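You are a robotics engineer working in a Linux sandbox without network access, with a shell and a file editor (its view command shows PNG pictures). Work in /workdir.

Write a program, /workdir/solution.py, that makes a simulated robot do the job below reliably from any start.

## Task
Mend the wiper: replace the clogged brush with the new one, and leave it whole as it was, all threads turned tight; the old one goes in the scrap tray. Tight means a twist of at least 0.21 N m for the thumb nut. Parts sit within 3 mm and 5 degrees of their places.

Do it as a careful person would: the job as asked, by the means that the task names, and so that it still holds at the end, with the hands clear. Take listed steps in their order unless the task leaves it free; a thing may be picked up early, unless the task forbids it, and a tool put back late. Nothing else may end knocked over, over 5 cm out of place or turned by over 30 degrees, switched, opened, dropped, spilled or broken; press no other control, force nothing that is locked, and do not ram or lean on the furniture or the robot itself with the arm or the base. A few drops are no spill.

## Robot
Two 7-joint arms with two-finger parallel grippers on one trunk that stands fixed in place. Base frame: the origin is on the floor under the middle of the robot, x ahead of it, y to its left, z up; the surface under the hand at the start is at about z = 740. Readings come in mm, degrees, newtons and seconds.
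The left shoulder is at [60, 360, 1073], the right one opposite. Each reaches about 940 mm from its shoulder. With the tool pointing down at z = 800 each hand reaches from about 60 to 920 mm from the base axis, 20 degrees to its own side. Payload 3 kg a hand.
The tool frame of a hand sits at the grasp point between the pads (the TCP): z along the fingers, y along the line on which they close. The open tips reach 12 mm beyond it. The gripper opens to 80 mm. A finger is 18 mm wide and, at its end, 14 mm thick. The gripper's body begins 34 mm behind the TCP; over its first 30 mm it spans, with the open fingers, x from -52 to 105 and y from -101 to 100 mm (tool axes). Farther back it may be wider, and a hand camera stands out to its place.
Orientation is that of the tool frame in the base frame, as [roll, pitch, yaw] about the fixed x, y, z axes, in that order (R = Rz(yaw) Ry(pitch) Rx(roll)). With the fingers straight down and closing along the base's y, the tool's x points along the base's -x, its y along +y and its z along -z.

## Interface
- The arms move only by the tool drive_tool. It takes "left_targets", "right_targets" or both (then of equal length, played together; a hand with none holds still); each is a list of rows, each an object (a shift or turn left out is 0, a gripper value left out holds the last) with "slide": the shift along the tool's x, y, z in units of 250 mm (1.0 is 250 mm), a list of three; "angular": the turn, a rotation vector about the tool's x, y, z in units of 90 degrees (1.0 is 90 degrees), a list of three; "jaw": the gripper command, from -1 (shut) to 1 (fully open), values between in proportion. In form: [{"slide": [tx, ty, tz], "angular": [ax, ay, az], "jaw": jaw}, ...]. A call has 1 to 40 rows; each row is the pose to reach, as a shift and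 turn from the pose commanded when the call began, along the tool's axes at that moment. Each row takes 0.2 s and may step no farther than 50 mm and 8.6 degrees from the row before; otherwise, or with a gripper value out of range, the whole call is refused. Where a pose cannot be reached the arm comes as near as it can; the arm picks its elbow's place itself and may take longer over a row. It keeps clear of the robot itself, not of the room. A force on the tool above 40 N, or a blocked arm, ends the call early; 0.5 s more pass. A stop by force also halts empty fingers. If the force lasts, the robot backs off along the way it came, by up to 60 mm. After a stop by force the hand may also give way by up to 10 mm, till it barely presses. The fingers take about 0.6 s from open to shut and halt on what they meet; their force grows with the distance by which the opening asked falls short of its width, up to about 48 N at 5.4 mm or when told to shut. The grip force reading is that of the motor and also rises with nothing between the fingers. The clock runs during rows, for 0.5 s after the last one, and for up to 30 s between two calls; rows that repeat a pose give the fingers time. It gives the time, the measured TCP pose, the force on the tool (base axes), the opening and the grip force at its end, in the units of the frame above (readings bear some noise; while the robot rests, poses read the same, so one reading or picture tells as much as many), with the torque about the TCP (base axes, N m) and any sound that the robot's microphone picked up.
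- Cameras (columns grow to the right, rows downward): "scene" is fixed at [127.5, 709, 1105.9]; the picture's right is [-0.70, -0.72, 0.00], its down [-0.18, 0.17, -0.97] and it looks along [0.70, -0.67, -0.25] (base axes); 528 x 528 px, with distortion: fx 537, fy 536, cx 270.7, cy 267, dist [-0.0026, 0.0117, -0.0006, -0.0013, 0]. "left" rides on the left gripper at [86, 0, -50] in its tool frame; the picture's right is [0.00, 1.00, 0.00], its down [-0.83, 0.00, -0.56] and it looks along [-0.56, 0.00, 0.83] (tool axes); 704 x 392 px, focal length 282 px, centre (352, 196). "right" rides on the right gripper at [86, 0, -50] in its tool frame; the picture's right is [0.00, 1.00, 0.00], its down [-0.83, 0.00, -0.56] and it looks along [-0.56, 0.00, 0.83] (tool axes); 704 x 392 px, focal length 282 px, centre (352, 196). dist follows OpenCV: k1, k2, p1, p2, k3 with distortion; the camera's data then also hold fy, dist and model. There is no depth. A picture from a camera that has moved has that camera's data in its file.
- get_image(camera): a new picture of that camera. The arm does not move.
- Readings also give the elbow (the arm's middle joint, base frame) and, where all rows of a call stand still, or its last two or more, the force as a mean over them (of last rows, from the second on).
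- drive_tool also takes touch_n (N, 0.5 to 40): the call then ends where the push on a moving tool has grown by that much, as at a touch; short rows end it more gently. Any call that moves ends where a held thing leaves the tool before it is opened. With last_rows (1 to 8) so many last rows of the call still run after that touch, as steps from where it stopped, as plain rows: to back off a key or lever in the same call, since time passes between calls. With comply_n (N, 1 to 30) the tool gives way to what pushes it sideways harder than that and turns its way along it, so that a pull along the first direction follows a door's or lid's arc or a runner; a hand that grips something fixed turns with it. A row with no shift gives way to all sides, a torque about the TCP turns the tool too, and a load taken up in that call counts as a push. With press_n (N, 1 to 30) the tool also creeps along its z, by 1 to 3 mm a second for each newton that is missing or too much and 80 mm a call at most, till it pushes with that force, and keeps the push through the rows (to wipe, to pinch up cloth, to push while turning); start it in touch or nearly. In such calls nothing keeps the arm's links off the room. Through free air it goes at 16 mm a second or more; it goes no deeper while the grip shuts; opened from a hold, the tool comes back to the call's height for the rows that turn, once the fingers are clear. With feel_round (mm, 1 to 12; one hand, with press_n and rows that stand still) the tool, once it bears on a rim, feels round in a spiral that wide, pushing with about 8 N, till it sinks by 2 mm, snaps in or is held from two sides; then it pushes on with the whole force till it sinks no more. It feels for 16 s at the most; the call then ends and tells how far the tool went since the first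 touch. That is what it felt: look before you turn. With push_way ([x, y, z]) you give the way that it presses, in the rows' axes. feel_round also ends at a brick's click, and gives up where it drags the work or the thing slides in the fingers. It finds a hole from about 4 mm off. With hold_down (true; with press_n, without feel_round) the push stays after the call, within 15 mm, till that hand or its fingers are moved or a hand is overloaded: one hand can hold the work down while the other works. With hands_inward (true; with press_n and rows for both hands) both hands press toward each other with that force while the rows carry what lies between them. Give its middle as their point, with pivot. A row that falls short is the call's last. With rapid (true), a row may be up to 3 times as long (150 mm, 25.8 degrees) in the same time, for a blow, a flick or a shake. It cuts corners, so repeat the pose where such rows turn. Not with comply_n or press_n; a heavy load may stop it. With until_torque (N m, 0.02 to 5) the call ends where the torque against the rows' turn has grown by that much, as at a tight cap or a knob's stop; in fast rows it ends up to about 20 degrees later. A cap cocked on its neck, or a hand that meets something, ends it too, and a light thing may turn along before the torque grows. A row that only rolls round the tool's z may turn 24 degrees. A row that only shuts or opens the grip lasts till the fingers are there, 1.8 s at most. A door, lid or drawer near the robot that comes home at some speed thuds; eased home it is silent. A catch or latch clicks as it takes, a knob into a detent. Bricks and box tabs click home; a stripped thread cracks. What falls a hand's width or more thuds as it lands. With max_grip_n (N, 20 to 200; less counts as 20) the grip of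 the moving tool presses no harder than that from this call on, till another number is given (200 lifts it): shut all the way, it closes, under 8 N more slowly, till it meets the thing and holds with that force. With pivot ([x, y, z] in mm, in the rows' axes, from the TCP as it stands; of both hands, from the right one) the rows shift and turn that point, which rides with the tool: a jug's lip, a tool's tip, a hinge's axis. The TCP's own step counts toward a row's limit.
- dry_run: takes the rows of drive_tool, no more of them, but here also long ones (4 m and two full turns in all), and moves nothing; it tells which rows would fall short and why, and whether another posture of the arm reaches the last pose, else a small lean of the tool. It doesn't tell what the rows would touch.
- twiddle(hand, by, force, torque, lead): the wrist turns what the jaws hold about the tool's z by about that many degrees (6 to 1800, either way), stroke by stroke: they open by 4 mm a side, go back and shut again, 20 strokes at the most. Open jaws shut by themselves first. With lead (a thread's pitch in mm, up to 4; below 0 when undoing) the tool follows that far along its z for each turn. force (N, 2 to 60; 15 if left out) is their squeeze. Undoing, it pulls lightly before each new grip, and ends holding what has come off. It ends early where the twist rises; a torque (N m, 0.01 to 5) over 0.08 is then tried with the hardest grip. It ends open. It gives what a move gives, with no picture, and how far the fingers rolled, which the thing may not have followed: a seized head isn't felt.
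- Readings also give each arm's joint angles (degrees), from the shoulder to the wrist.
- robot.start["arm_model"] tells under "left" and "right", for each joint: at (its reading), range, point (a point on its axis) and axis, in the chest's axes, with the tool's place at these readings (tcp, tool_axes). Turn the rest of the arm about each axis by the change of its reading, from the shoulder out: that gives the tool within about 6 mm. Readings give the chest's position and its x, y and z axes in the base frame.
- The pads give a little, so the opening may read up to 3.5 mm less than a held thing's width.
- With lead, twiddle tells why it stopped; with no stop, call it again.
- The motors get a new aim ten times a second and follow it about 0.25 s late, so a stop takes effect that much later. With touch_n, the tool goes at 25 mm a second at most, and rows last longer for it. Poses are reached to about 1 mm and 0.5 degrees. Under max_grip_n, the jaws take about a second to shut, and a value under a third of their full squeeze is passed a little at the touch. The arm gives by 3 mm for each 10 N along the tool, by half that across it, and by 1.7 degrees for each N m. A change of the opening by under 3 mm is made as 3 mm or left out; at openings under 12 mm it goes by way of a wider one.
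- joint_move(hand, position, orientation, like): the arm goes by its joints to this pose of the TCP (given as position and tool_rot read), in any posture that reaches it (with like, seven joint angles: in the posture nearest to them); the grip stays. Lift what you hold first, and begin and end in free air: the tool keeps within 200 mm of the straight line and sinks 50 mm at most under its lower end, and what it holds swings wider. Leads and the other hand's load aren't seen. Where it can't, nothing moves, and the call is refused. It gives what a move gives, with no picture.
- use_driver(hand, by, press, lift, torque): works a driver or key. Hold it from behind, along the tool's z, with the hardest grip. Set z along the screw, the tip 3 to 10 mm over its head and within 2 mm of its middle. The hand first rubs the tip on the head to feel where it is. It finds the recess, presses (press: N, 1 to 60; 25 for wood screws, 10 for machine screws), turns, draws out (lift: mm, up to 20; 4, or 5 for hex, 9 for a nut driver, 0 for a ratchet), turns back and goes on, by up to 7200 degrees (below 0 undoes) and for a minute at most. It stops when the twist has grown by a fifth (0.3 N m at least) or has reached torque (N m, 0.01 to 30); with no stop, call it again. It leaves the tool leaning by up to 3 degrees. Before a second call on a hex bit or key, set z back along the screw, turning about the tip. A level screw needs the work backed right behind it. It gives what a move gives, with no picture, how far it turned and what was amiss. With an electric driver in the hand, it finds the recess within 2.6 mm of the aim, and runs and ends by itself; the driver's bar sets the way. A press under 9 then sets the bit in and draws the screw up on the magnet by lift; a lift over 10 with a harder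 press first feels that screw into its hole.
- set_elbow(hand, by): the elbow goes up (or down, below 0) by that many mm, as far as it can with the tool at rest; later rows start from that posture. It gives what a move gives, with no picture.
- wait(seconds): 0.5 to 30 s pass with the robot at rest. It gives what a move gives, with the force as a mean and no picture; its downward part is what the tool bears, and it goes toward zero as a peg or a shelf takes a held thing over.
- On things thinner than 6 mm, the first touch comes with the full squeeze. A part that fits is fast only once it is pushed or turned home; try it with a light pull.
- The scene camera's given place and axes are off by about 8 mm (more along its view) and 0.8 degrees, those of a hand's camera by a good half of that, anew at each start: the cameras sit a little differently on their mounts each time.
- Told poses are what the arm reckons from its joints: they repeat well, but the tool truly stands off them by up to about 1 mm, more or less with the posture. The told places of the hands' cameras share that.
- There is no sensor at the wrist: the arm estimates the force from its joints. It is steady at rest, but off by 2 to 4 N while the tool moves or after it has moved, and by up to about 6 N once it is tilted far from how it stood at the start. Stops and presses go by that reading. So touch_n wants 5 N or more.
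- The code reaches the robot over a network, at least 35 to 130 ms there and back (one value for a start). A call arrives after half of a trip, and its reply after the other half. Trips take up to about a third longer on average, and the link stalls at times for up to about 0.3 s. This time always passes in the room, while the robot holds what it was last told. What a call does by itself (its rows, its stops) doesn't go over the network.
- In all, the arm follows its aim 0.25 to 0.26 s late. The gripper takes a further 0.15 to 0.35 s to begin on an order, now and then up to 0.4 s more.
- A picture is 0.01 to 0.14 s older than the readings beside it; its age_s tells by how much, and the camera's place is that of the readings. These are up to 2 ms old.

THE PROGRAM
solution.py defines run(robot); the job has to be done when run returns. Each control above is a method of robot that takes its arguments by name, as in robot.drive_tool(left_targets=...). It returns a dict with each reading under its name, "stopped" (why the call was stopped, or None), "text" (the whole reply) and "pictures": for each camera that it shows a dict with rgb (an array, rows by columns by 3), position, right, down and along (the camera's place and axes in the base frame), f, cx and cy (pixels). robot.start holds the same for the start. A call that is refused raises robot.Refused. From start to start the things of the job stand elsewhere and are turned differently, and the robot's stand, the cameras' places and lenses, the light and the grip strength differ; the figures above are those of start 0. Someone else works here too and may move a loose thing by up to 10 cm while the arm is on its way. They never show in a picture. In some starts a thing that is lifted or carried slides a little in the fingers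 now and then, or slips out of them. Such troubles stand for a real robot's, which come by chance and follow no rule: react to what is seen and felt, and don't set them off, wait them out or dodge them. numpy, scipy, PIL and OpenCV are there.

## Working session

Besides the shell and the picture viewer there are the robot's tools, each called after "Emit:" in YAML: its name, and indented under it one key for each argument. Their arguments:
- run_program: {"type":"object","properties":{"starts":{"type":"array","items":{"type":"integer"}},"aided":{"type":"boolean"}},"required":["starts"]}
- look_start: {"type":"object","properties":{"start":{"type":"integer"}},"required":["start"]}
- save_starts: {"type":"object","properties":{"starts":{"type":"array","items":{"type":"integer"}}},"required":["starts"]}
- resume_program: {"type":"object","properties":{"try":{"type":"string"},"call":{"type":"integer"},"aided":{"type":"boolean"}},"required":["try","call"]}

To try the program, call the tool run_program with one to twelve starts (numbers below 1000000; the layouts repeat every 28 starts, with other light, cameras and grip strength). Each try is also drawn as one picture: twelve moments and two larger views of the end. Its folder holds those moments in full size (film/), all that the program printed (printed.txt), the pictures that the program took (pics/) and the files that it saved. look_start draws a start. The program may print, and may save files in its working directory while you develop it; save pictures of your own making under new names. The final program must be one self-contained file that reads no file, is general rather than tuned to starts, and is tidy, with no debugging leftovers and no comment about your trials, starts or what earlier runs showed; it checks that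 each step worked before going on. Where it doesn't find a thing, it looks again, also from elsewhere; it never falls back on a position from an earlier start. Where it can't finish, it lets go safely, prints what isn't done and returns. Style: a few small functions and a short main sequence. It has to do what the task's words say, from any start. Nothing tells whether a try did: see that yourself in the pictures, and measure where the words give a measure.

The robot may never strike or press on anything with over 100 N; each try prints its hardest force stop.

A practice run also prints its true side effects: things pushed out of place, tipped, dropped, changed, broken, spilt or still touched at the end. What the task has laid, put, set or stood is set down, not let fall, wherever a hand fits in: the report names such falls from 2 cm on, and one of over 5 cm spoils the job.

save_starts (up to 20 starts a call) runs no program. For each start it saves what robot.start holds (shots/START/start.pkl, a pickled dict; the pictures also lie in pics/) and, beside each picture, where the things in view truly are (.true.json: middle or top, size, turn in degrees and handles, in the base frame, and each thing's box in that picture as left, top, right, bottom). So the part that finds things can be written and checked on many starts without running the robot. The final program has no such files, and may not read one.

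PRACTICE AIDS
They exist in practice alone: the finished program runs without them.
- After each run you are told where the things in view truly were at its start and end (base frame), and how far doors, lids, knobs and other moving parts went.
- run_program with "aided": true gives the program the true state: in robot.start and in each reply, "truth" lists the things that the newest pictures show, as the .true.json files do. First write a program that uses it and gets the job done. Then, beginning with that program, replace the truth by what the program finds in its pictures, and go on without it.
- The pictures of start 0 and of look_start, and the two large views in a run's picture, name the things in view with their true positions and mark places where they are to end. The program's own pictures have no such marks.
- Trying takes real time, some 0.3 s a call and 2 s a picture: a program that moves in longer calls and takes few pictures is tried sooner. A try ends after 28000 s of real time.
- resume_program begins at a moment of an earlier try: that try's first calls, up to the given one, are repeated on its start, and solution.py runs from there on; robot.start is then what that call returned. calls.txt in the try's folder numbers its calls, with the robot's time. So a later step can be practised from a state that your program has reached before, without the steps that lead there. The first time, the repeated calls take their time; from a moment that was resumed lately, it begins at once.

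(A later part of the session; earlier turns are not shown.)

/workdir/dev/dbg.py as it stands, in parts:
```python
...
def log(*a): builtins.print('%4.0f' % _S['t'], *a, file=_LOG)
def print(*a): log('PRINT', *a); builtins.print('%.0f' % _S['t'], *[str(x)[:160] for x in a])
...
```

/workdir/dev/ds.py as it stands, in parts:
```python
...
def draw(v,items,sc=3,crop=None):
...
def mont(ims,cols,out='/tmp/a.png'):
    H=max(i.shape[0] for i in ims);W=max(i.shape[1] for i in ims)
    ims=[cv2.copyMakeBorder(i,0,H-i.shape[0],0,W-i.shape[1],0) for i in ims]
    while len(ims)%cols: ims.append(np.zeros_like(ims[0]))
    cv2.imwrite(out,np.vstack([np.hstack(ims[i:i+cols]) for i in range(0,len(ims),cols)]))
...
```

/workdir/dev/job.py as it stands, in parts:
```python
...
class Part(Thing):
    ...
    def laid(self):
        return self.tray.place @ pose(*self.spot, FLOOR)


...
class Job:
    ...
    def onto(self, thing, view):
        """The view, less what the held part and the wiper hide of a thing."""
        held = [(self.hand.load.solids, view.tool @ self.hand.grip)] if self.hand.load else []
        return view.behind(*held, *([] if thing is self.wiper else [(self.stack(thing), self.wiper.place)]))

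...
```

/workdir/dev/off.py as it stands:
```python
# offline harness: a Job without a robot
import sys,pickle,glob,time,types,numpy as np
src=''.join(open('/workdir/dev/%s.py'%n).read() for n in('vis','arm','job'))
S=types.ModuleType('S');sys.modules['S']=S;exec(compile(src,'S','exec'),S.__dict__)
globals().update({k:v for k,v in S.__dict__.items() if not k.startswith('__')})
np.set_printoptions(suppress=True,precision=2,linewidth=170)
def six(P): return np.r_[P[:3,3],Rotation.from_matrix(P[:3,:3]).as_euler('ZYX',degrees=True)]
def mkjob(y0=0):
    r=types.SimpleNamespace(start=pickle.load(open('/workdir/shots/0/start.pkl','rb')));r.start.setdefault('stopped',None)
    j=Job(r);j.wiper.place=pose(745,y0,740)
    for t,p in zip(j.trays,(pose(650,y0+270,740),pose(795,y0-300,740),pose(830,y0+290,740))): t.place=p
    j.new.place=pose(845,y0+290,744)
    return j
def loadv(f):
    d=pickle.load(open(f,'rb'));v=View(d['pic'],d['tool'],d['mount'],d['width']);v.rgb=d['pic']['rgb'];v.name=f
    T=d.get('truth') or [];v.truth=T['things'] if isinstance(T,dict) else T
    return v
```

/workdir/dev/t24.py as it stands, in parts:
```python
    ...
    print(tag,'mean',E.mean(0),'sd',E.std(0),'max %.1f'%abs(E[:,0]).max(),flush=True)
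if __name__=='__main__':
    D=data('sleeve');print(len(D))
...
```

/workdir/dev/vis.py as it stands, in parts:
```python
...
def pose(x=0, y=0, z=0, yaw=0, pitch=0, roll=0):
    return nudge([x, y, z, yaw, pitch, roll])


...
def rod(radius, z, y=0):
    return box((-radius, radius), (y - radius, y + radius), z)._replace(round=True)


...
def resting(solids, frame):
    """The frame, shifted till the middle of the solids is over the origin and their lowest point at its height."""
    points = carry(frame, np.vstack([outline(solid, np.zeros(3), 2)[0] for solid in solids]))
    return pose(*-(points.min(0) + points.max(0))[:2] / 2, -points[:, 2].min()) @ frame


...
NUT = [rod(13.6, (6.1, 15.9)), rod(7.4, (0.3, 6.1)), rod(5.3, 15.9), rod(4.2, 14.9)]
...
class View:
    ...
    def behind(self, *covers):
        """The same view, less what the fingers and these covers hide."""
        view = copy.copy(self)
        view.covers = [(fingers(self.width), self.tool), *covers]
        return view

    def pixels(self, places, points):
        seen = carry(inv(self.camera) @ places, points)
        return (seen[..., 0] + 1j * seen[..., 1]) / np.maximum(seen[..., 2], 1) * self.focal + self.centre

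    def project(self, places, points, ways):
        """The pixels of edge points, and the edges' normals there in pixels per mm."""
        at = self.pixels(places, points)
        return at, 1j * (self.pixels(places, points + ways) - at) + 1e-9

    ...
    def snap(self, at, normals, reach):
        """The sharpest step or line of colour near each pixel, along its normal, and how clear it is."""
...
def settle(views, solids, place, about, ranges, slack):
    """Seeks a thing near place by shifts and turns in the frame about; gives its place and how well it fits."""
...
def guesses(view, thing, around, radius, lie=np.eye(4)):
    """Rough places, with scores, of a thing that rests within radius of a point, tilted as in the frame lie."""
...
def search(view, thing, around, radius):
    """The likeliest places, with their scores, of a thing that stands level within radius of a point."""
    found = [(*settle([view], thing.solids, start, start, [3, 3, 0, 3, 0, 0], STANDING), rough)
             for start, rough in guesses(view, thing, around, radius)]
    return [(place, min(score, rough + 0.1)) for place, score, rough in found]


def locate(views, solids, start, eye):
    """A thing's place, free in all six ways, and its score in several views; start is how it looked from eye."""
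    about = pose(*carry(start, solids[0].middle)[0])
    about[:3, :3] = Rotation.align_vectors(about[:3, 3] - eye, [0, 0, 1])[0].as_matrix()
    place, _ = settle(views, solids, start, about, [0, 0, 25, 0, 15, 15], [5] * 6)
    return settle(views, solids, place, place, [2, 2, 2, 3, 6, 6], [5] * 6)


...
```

View /tmp/a.png

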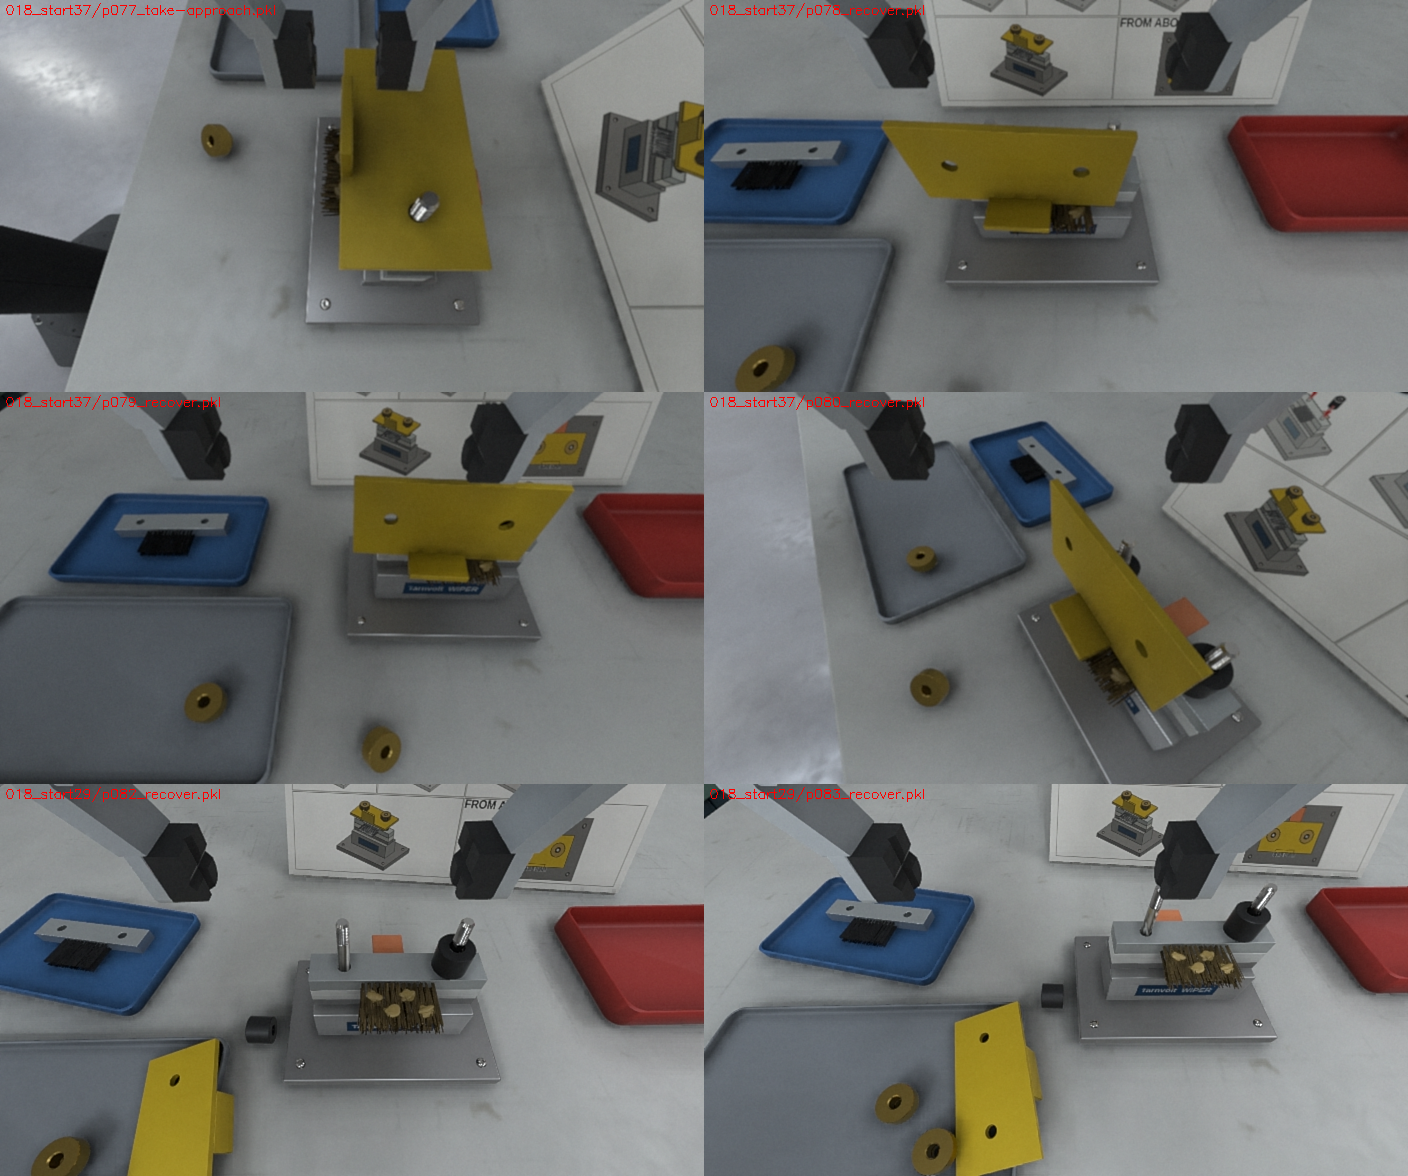

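```bash
cd /workdir; python - <<'E'
import glob,re,numpy as np
from collections import defaultdict
D=defaultdict(list)
for f in sorted(glob.glob('runs/01[567]_start*/log.txt')):
    for l in open(f):
        m=re.search(r' grip (.*?) (\d\.\d\d) \[([^\]]*)\]',l)
        if m:
            v=np.array(m.group(3).split(),float)
            D[m.group(1)].append((np.linalg.norm(v[:3]),f[5:16],l.split()[0],v))
for k,v in D.items():
    v.sort(key=lambda x:-x[0]); print(k,len(v)); 
    seen=set()
    for x in v:
        if x[1] in seen: continue
        seen.add(x[1]); print('   ',x[1],x[2],x[3])
        if len(seen)>4: break
E
awk '$1>=540 && $1<=592' runs/018_start37/log.txt | sed -E "s/ +/ /g; s/\[ /[/g" | cut -c1-170
```

```text
thumb nut 249
    016_start43 654 [ 0.6  -0.29 10.22 -0.   -0.04 -0.37]
    015_start6/ 170 [-0.11  0.19  3.3  -0.   -2.29 -0.05]
    017_start29 610 [ 1.07  0.21 -1.95 -0.01  0.65  0.52]
    015_start20 622 [ 1.13  0.03 -1.87 -0.    1.02  0.07]
    017_start41 610 [ 0.48  0.24 -1.98 -0.    0.4   0.07]
finger guard 135
    016_start43 333 [ 1.58 -0.41 -2.62 -0.48 -0.6  -0.76]
    016_start41 583 [ 0.7   0.03 -2.84 -0.55 -0.57 -0.62]
    015_start20 592 [ 0.31 -0.26 -1.95 -0.43 -0.02 -0.2 ]
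    016_start45 341 [ 1.52 -0.09 -1.2  -0.31 -0.24 -0.55]
    015_start19 567 [ 1.45 -0.16 -1.16 -0.19 -0.16 -0.42]
spacer sleeve 370
    015_start12 522 [ 4.02  0.12 -3.3   0.01  0.9  -0.21]
    017_start29 363 [ 0.1   0.27 -3.25 -0.   -1.05 -0.25]
    016_start46 573 [ 1.73  0.52 -2.51  0.02  7.92  0.63]
    016_start49 401 [ 0.75  0.15 -2.99  0.01 -1.35  0.19]
    016_start50 553 [ 1.120e+00  3.300e-01 -2.540e+00  1.000e-02  1.466e+01 -3.000e-01]
clogged brush 34
    015_start0/ 411 [ 2.26  0.24 -2.1   0.03 -1.7   0.04]
    017_start29 424 [-0.25  0.04 -1.75 -0.4  -0.58 -0.16]
    017_start37 435 [ 1.55 -0.25 -0.44 -0.39 -0.73 -0.15]
    015_start12 399 [-1.36 -0.21  0.66 -0.46  0.47 -0.02]
    017_start43 453 [-1.24  0.05  0.82  0.22 -0.17 -0.44]
new brush 107
    017_start37 470 [-1.14 -0.01  2.03  0.13  0.55 -0.27]
    016_start29 476 [0.26 0.36 1.93 0.36 1.   0.4 ]
    017_start43 490 [-0.63 -0.23  1.58 -0.13  1.06 -0.02]
    016_start49 484 [ 0.88 -0.02  1.27 -0.26  2.18 -0.38]
    017_start45 455 [-0.6  -0.05  1.16  0.13  0.91 -0.18]
 544 #73 recover thumb nut no [0.73 0.73 0.73]
 544 #73 recover thumb nut OK [0.73 0.73 0.73] [635.72 225.56 766.04 -171.12 -0.96 -179.96] err [-0.3 -0.4 22. ]
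 544 grasp thumb nut [3.86 0. 10.6 -180. -40. -180. ] 27 tool [639.47 226.14 762.08 8.85 40.96 -0.05] cpu 12
 566 #74 take>approach>track>sight thumb nut no [0.55]
 566 #74 take>approach>track>sight thumb nut OK [0.55 0.47 0.34] [636.37 225.57 765.71 -173.09] err [0.4 -0.4 21.7]
 569 go take [640.13 226.02 761.74] off [-1.01 0.75 0.76 -0.17 -0.16 -0.21] F [0.3, 0.0, -1.5] str 664
 572 go take [640.8 227. 781.6] off [0.33 -0.25 0.28 -0. 0. -0. ] F [0.4, -0.5, -1.7] str 661
 572 dropoff thumb nut [-8.66 0. 21.85 180. 72. 180. ] tool [601.8 190.63 768.12 -0.01 -32. -0. ] cpu 1
 578 #75 lay grip thumb nut 0.44 [-2.74 -0.05 10.63 179.99 44.88 179.98] rel F [-2.6, 0.3, 1.0]
 578 #75 lay>track>sight parts tray OK [0.86] [651.26 271.04 739.81 -0.06] err [1.3 1. -0.2]
 578 dropoff thumb nut [-8.57 0. 20.61 -179.9 78. -179.89] tool [603.7 191.13 768.81 -0.05 -33.12 -0.02] cpu 1
 583 go lay [603.7 191.13 768.81] off [0.7 -0.03 -0.2 0.13 -0.18 0.07] F [-1.2, -0.2, -1.8] str 424
 588 #76 lay>sight thumb nut no [0.04]
 588 #76 lay>sight thumb nut OK [0.74 0.52 0.42] [629.05 188.99 743.7 -3.27] err [0.1 -0. -0.3]
 588 ===== remove finger guard 0
```

```bash
cd /workdir/dev; export OMP_NUM_THREADS=1 OPENBLAS_NUM_THREADS=1; cat > t30.py <<'E'
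from off import *
import resource
resource.setrlimit(resource.RLIMIT_AS,(2_200_000_000,)*2)
j=mkjob(0);part=j.guard
for n in j.nuts: n.height=None;n.place=n.laid()
part.height=None
vs=[j.onto(part,loadv('/workdir/runs/018_start37/p%03d_recover.pkl'%k)) for k in (79,80,81)]
below=np.array([720,80,740.])
t=time.time()
lies=[resting(part.solids,pose(pitch=p,roll=r)) for p,r in S.LEANS]
rough=[(*g,v.camera[:3,3]) for v in vs for lie in lies for h in (5,part.seat) for g in guesses(v,part,below+[0,0,h],150,lie)]
print(len(rough),time.time()-t,resource.getrusage(0).ru_maxrss/1e3)
rough.sort(key=lambda g:-g[1])
for s,sc,eye in rough[:16]:
    p,q=locate(vs,part.solids,s,eye);print(six(s),sc,six(p),q,time.time()-t,resource.getrusage(0).ru_maxrss/1e3)
E
timeout 550 python t30.py 2>&1 | tail -22 | cut -c1-200
```

```text
Traceback (most recent call last):
  File "/workdir/dev/t30.py", line 11, in <module>
    rough=[(*g,v.camera[:3,3]) for v in vs for lie in lies for h in (5,part.seat) for g in guesses(v,part,below+[0,0,h],150,lie)]
                                                                                           ~~~~~~~^^^^^^^^^^^^^^^^^^^^^^^^^^^^^^
  File "S", line 318, in guesses
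numpy._core._exceptions._ArrayMemoryError: Unable to allocate 41.1 MiB for an array with shape (2784, 121, 4, 4) and data type float64
```

```bash
cd /workdir; for s in 29 37; do awk '$1>=370 && $1<=410' runs/018_start$s/log.txt | sed -E "s/ +/ /g; s/\[ /[/g" | cut -c1-190; echo; done;  awk '$1>=340 && $1<=425' runs/018_start41/log.txt | sed -E "s/ +/ /g; s/\[ /[/g" | cut -c1-170 | grep -v wiper
```

```text
 378 #43 recover thumb nut OK [0.75 0.75 0.75] [606.64 241.92 743.16 -4.39 1.27 0.26] err [-0.4 0.9 -0.8]
 388 #44 take>approach>track>sight thumb nut OK [0.77] [607.18 241.99 743.16 -6.06] err [0.2 1. -0.8]
 390 go take [607.49 241.89 757.65] off [-0.5 0.16 0.24 0.24 0.03 -0.34] F [-1.3, 0.1, 0.3] str 488
 393 go take [608. 242. 777.5] off [0.29 -0.04 0.21 -0. 0. -0. ] F [-1.0, -0.8, -1.9] str 485
 394 >> ['stopped in row 1 (left hand): the held thing left the tool; the commanded pose is now the measured one'] F [-0.7, -0.1, -3.3] at [607.3, 242.3, 784.9] w 0.0
 394 PRINT Trouble: the thumb nut slipped out of the fingers.
 400 #45 recover>sight wiper OK [0.71] [742.87 50.68 739.59 -0.79 0.01 0.03] err [-1.1 0.7 -0.4]
 400 #45 gauge thumb nut 0.18 False tcp [-39.89 -0.12 189.46]

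 372 #44 recover thumb nut OK [0.73 0.73 0.73] [611.92 180.09 742.61 -5. -0.69 -0.18] err [-0.1 -0.9 -1.4]
 380 go take>use [520. -440. 1000.] off [0.7 -0.5 3.3 -0.2 0. -0.5] F [0.5, 1.2, 0.8] str 402
 380 grasp thumb nut [-0.01 -0.01 -1. 0. 0. -0. ] 27 tool [611.75 180.15 758.11 10.01 -0.62 -0.35] cpu 2
 387 #45 take>approach>track>sight thumb nut OK [0.74] [613.53 180.94 742.91 9.99] err [1.5 -0.1 -1.1]
 389 go take [613.36 181. 758.41] off [0.47 -0.53 1.11 0.39 0.02 -0.04] F [-0.4, -2.1, -0.2] str 503
 393 go take [612.9 180.3 777.3] off [-0.51 0.63 0.4 0. 0. -0. ] F [-0.9, -2.0, -0.5] str 499
 394 >> ['stopped in row 4 (left hand): the held thing left the tool; the commanded pose is now the measured one'] F [0.0, -0.7, 0.4] at [613.5, 181.9, 914.5] w 0.0
 394 PRINT Trouble: the thumb nut slipped out of the fingers.
 398 #46 recover>sight wiper OK [0.66] [743.82 -0.87 740.02 -0.57 0. -0. ] err [-0.2 0.1 0. ]
 398 #46 gauge thumb nut 0.21 False tcp [-41.48 0.05 188.83]
 409 #49 recover thumb nut no [0.72 0.72 0.71]
 409 #49 recover thumb nut OK [0.72 0.72 0.71] [635.56 225.23 766.14 -178.27 0.85 177.94] err [-0.4 -0.8 22.1]
 409 grasp thumb nut [3.86 0. 10.6 180. -40. 180. ] 27 tool [639.46 225.49 762.29 3.44 39.12 2.65] cpu 11

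 340 go take [744.1 -35.88 868.9 ] off [-0.2 0.48 0.3 -0.04 0.13 0.29] F [1.1, 0.9, 0.2] str 670
 343 go take [744.4 -35.6 888.5] off [0.2 -0.3 -0.1 -0. 0.1 -0. ] F [1.1, 0.6, -1.7] str 672
 344 DROP thumb nut dt 1.5 [744. -35.9 915.4]
 346 PRINT Trouble: the thumb nut slipped out of the fingers.
 349 #40 gauge thumb nut 0.56 114.19 tcp [-40.06 -0.37 189.78]
 353 #41 gauge thumb nut 0.64 114.15 tcp [0.39 0.04 153.83]
 368 #42 gauge thumb nut 0.68 114.25 tcp [-2.56 1.56 128.07]
 370 go take [746.53 -37.04 868.75] off [0.65 -0.74 0.35 -0.11 -0.12 -0.01] F [0.0, 1.3, 0.3] str 672
 372 >> ['stopped in row 3 (right hand): the force on the tool changed by as much as was asked; the commanded pose now l'] F [0.4, 3.0, 0.0] at [745.9, -37.2, 868.0] w 27
 373 go take [745.8 -37.2 868.4] off [-0.1 -0. 0.4 -0. 0.1 0.1] F [1.1, 2.8, -0.2] str 670
 375 PRINT Trouble: the thumb nut does not come off.
 379 #43 gauge thumb nut 0.58 114.45 tcp [-40.26 -0.8 190.3 ]
 383 #44 gauge thumb nut 0.64 114.21 tcp [-0.08 0.62 153.98]
 397 #45 gauge thumb nut 0.70 114.28 tcp [-2.21 0.34 128.77]
 399 go take [749.28 -37.45 868.78] off [0.49 -0.21 0.49 -0.04 0.02 -0.13] F [0.2, 1.1, -0.4] str 674
 402 go take [748.9 -37.8 888.5] off [-0.1 -0.01 -0. -0. 0. 0. ] F [1.5, 0.6, -0.5] str 674
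 407 #46 lay grip thumb nut 0.69 [-0.23 0.07 -0.33 -0. -0.1 -0.09] rel F [-0.6, 1.4, -1.1]
 407 #46 lay>track>sight parts tray OK [0.88] [650.47 271.39 739.34 0.01] err [0.5 1.4 -0.7]
 411 go lay [605.25 191.3 758.7 ] off [0.35 -0.2 0.01 -0.09 0.1 -0.09] F [0.9, 1.0, -0.2] str 696
 415 #47 lay>sight thumb nut OK [0.78] [605.79 191.25 742.68 3.39] err [0.8 0.2 -1.3]
 415 ===== remove finger guard 0
 420 go take>use [520. -440. 1000.] off [-2.6 -1.2 0. -0.2 -0.2 -0.3] F [0.4, 1.3, 0.7] str 402
 423 go take>approach [715.02 -3.97 915. ] off [-1.68 -0.37 2.4 -0.23 -0.37 -0.34] F [-0.9, 2.0, -0.6] str 640
 425 #48 gauge finger guard 0.77 102.19 tcp [-31.18 0.14 161.02]
```

```bash
cd /workdir/dev; export OMP_NUM_THREADS=1 OPENBLAS_NUM_THREADS=1; ls ../runs/018_start43 | sed -n '43,52p'; awk '$1>=386 && $1<=428' ../runs/018_start43/log.txt | sed -E "s/ +/ /g; s/\[ /[/g" | cut -c1-170; cat > t31.py <<'E'
from off import *
import glob
def crop(f,P,r=28,sc=5):
    v=loadv(f);c=v.pixels(np.eye(4),np.array([P],float))[0]
    d=norm(np.array(P)-v.camera[:3,3]);k=200/d;r=r*k
    M=np.array([[-1,0,c.real+r],[0,-1,c.imag+r]]);M[:,:2]*=r/110
    im=cv2.warpAffine(v.rgb[:,:,::-1].copy(),M,(220,220),flags=cv2.INTER_CUBIC|cv2.WARP_INVERSE_MAP)
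    cv2.putText(im,f.split('_start')[1][:8],(3,12),0,0.4,(0,0,255),1);return im
def F(s,k): return glob.glob('/workdir/runs/018_start%d/p%03d_*'%(s,k))[0]
if __name__=='__main__':
    rows=[[crop(F(43,k),(631,23,748)) for k in (41,42,43,44)]+[crop(F(43,47),(605,141,752))],
      [crop(F(43,k),(704,56,748)) for k in (25,26,27,28)]+[crop(F(43,32),(635,175,752))],
      [crop(F(37,k),(635,225,752)) for k in (47,48,49)]+[crop(F(37,k),(612,60,752),60) for k in (47,49)]]
    cv2.imwrite('/tmp/a.png',np.vstack([np.hstack(r) for r in rows]))
E
python t31.py
```

```text
p039_take-unscrew-spin-check_nut.pkl
p040_recover.pkl
p041_recover.pkl
p042_recover.pkl
p043_recover.pkl
p044_take-approach.pkl
p045_lay.pkl
p046_lay.pkl
p047_take-approach.pkl
p048_lay.pkl
 390 #43 recover thumb nut OK [0.77 0.76 0.76] [631.1 23.51 733.51 0.4 -2.24 -1.52] err [0.1 0.5 -6.5]
 403 grasp thumb nut [-0.23 -0.16 -5.99 -0. 0. 0. ] 27 tool [630.53 23.89 754. 0.4 -2.24 -1.52] cpu 1
 406 go take>approach [630.53 23.89 915. ] off [-0.04 2.33 0.94 -0.01 0.34 -0.02] F [-0.9, -2.2, -1.1] str 566
 410 #44 take>approach>track>sight thumb nut OK [0.72] [631.2 22.74 732.9 3.89] err [0.2 -0.3 -7.1]
 412 go take [630.61 23.08 753.38] off [-0.21 0.2 -0.22 -0.11 -0.07 -0.13] F [0.5, -1.7, -0.5] str 577
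 415 go take [630.8 23.4 773.3] off [-0.19 0.1 0.5 -0. 0. -0. ] F [0.6, -1.6, -0.9] str 574
 420 #45 lay grip thumb nut 0.55 [-0.08 -0.2 5.35 0.01 2.07 -0.45] rel F [-0.5, -1.0, -0.1]
 420 #45 lay>track>sight parts tray OK [0.84] [650.1 220.86 739.37 0.04] err [0.1 0.9 -0.6]
 424 go lay [604.88 141.07 764.42] off [-0.53 0.63 -0.27 -0.13 -0.23 -0.16] F [0.2, -1.5, 0.3] str 503
 427 #46 lay>sight thumb nut OK [0.72] [603.05 141.75 741.84 -1.69] err [-2.9 -0.2 -2.2]
 427 ===== remove finger guard 0
```

View /tmp/a.png

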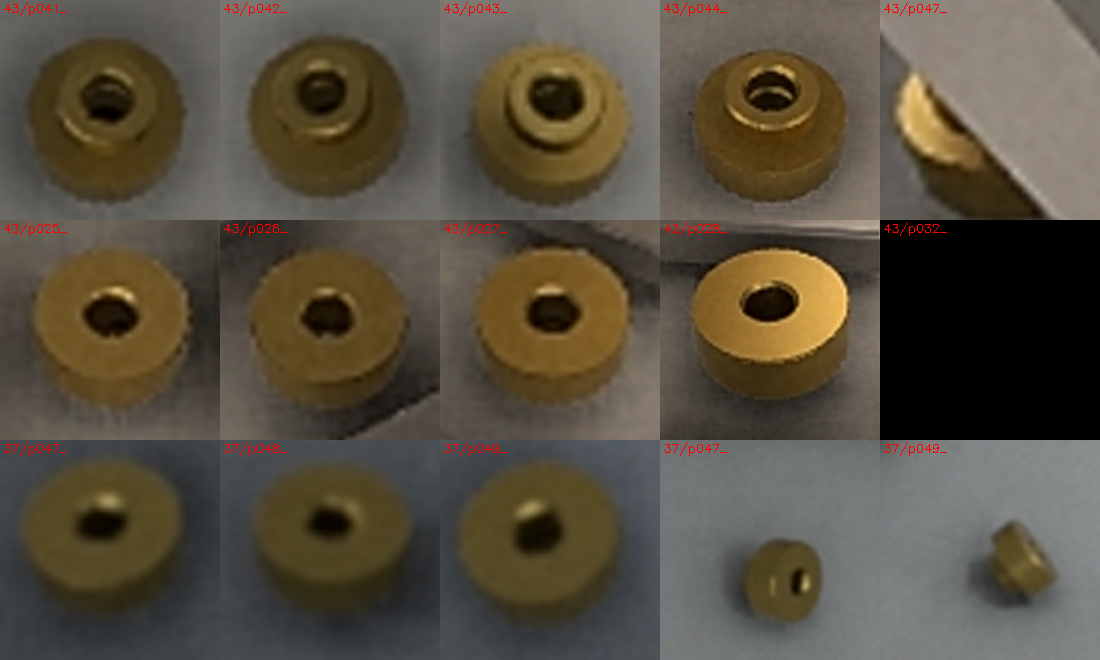

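```bash
cd /workdir/dev; export OMP_NUM_THREADS=1 OPENBLAS_NUM_THREADS=1; cat > t32.py <<'E'
from t31 import *
vs=[loadv(F(43,k)).behind() for k in (41,42,43,44)]
disc=[rod(13.6,(6.1,15.9))]
P=pose(631,23,756,pitch=180)
P,sc=settle(vs,disc,P,P,[3,3,3,0,0,0],[5,5,5,.01,.3,.3]);print(six(P),sc)
# ring map: score for a flat ring of radius r at height z
print('z\\r ',np.arange(3,10.1,.5))
for z in np.arange(-2,8.1,.5):
    out=[]
    for r in np.arange(3,10.1,.5):
        a=np.linspace(0,2*np.pi,40,endpoint=False);pts=np.c_[r*np.cos(a),r*np.sin(a),z+0*a];ws=np.c_[-np.sin(a),np.cos(a),0*a]
        s=[]
        for v in vs:
            at,n=v.project(P,pts,ws);f,c=v.snap(at,n/abs(n),2);s.append(np.mean(c*np.exp(-(abs(f-at)/.6)**2)))
        out.append(np.mean(s))
    print('%4.1f'%z,' '.join('%2.0f'%(100*o) for o in out))
import ds
ims=[ds.draw(v,[(NUT+[rod(4.2,0.3)],P)],8) for v in vs];ds.mont(ims,4)
E
python t32.py
```

```text
[ 630.67   23.39  754.99 -180.      0.02  179.99] 0.7973763495009173
z\r  [ 3.   3.5  4.   4.5  5.   5.5  6.   6.5  7.   7.5  8.   8.5  9.   9.5 10. ]
-2.0 19 27 30 24 26 23 18 17 18 22 26 28 27 27 23
-1.5 18 24 34 31 30 24 16  7 15 28 31 29 27 23 16
-1.0 14 24 35 40 36 25 11  4 11 28 40 33 26 18 14
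-0.5  5 19 37 51 44 23  4  1  9 30 42 38 22 16 13
 0.0  3 14 36 60 52 20  2  2 13 31 44 41 17 11 10
 0.5  2 12 34 65 53 17  2  3 11 32 47 38 19  8 10
 1.0  3 10 36 64 51 21  4  6 12 34 45 30 14 12  9
 1.5  7 13 37 53 46 25  9  9 16 34 45 28 15 11 10
 2.0 10 21 37 42 38 29 16 12 21 32 33 23 16 11 10
 2.5 19 28 33 31 30 32 23 21 23 32 26 21 17 13  9
 3.0 29 29 29 24 26 31 32 27 28 29 19 19 17 14  7
 3.5 33 32 25 20 21 28 35 29 31 24 16 17 19 17 11
 4.0 39 34 21 19 19 32 35 33 35 23 14 15 18 15  9
 4.5 37 35 21 15 21 31 31 33 32 22 15 15 20 15 10
 5.0 31 33 22 17 22 27 32 38 33 22 15 13 12 10  9
 5.5 26 29 25 21 23 22 29 34 31 22 18 20 18 12  9
 6.0 24 21 26 26 22 25 34 31 29 23 17 13 13 10  8
 6.5 16 20 25 28 24 22 27 27 26 24 22 16 13 11  9
 7.0 14 18 24 28 28 27 25 24 24 22 18 13 10 12 10
 7.5 14 18 24 25 26 29 23 25 23 24 18 14 11 10 10
 8.0 15 15 23 24 27 27 23 21 21 21 19 14 12 10 11
```

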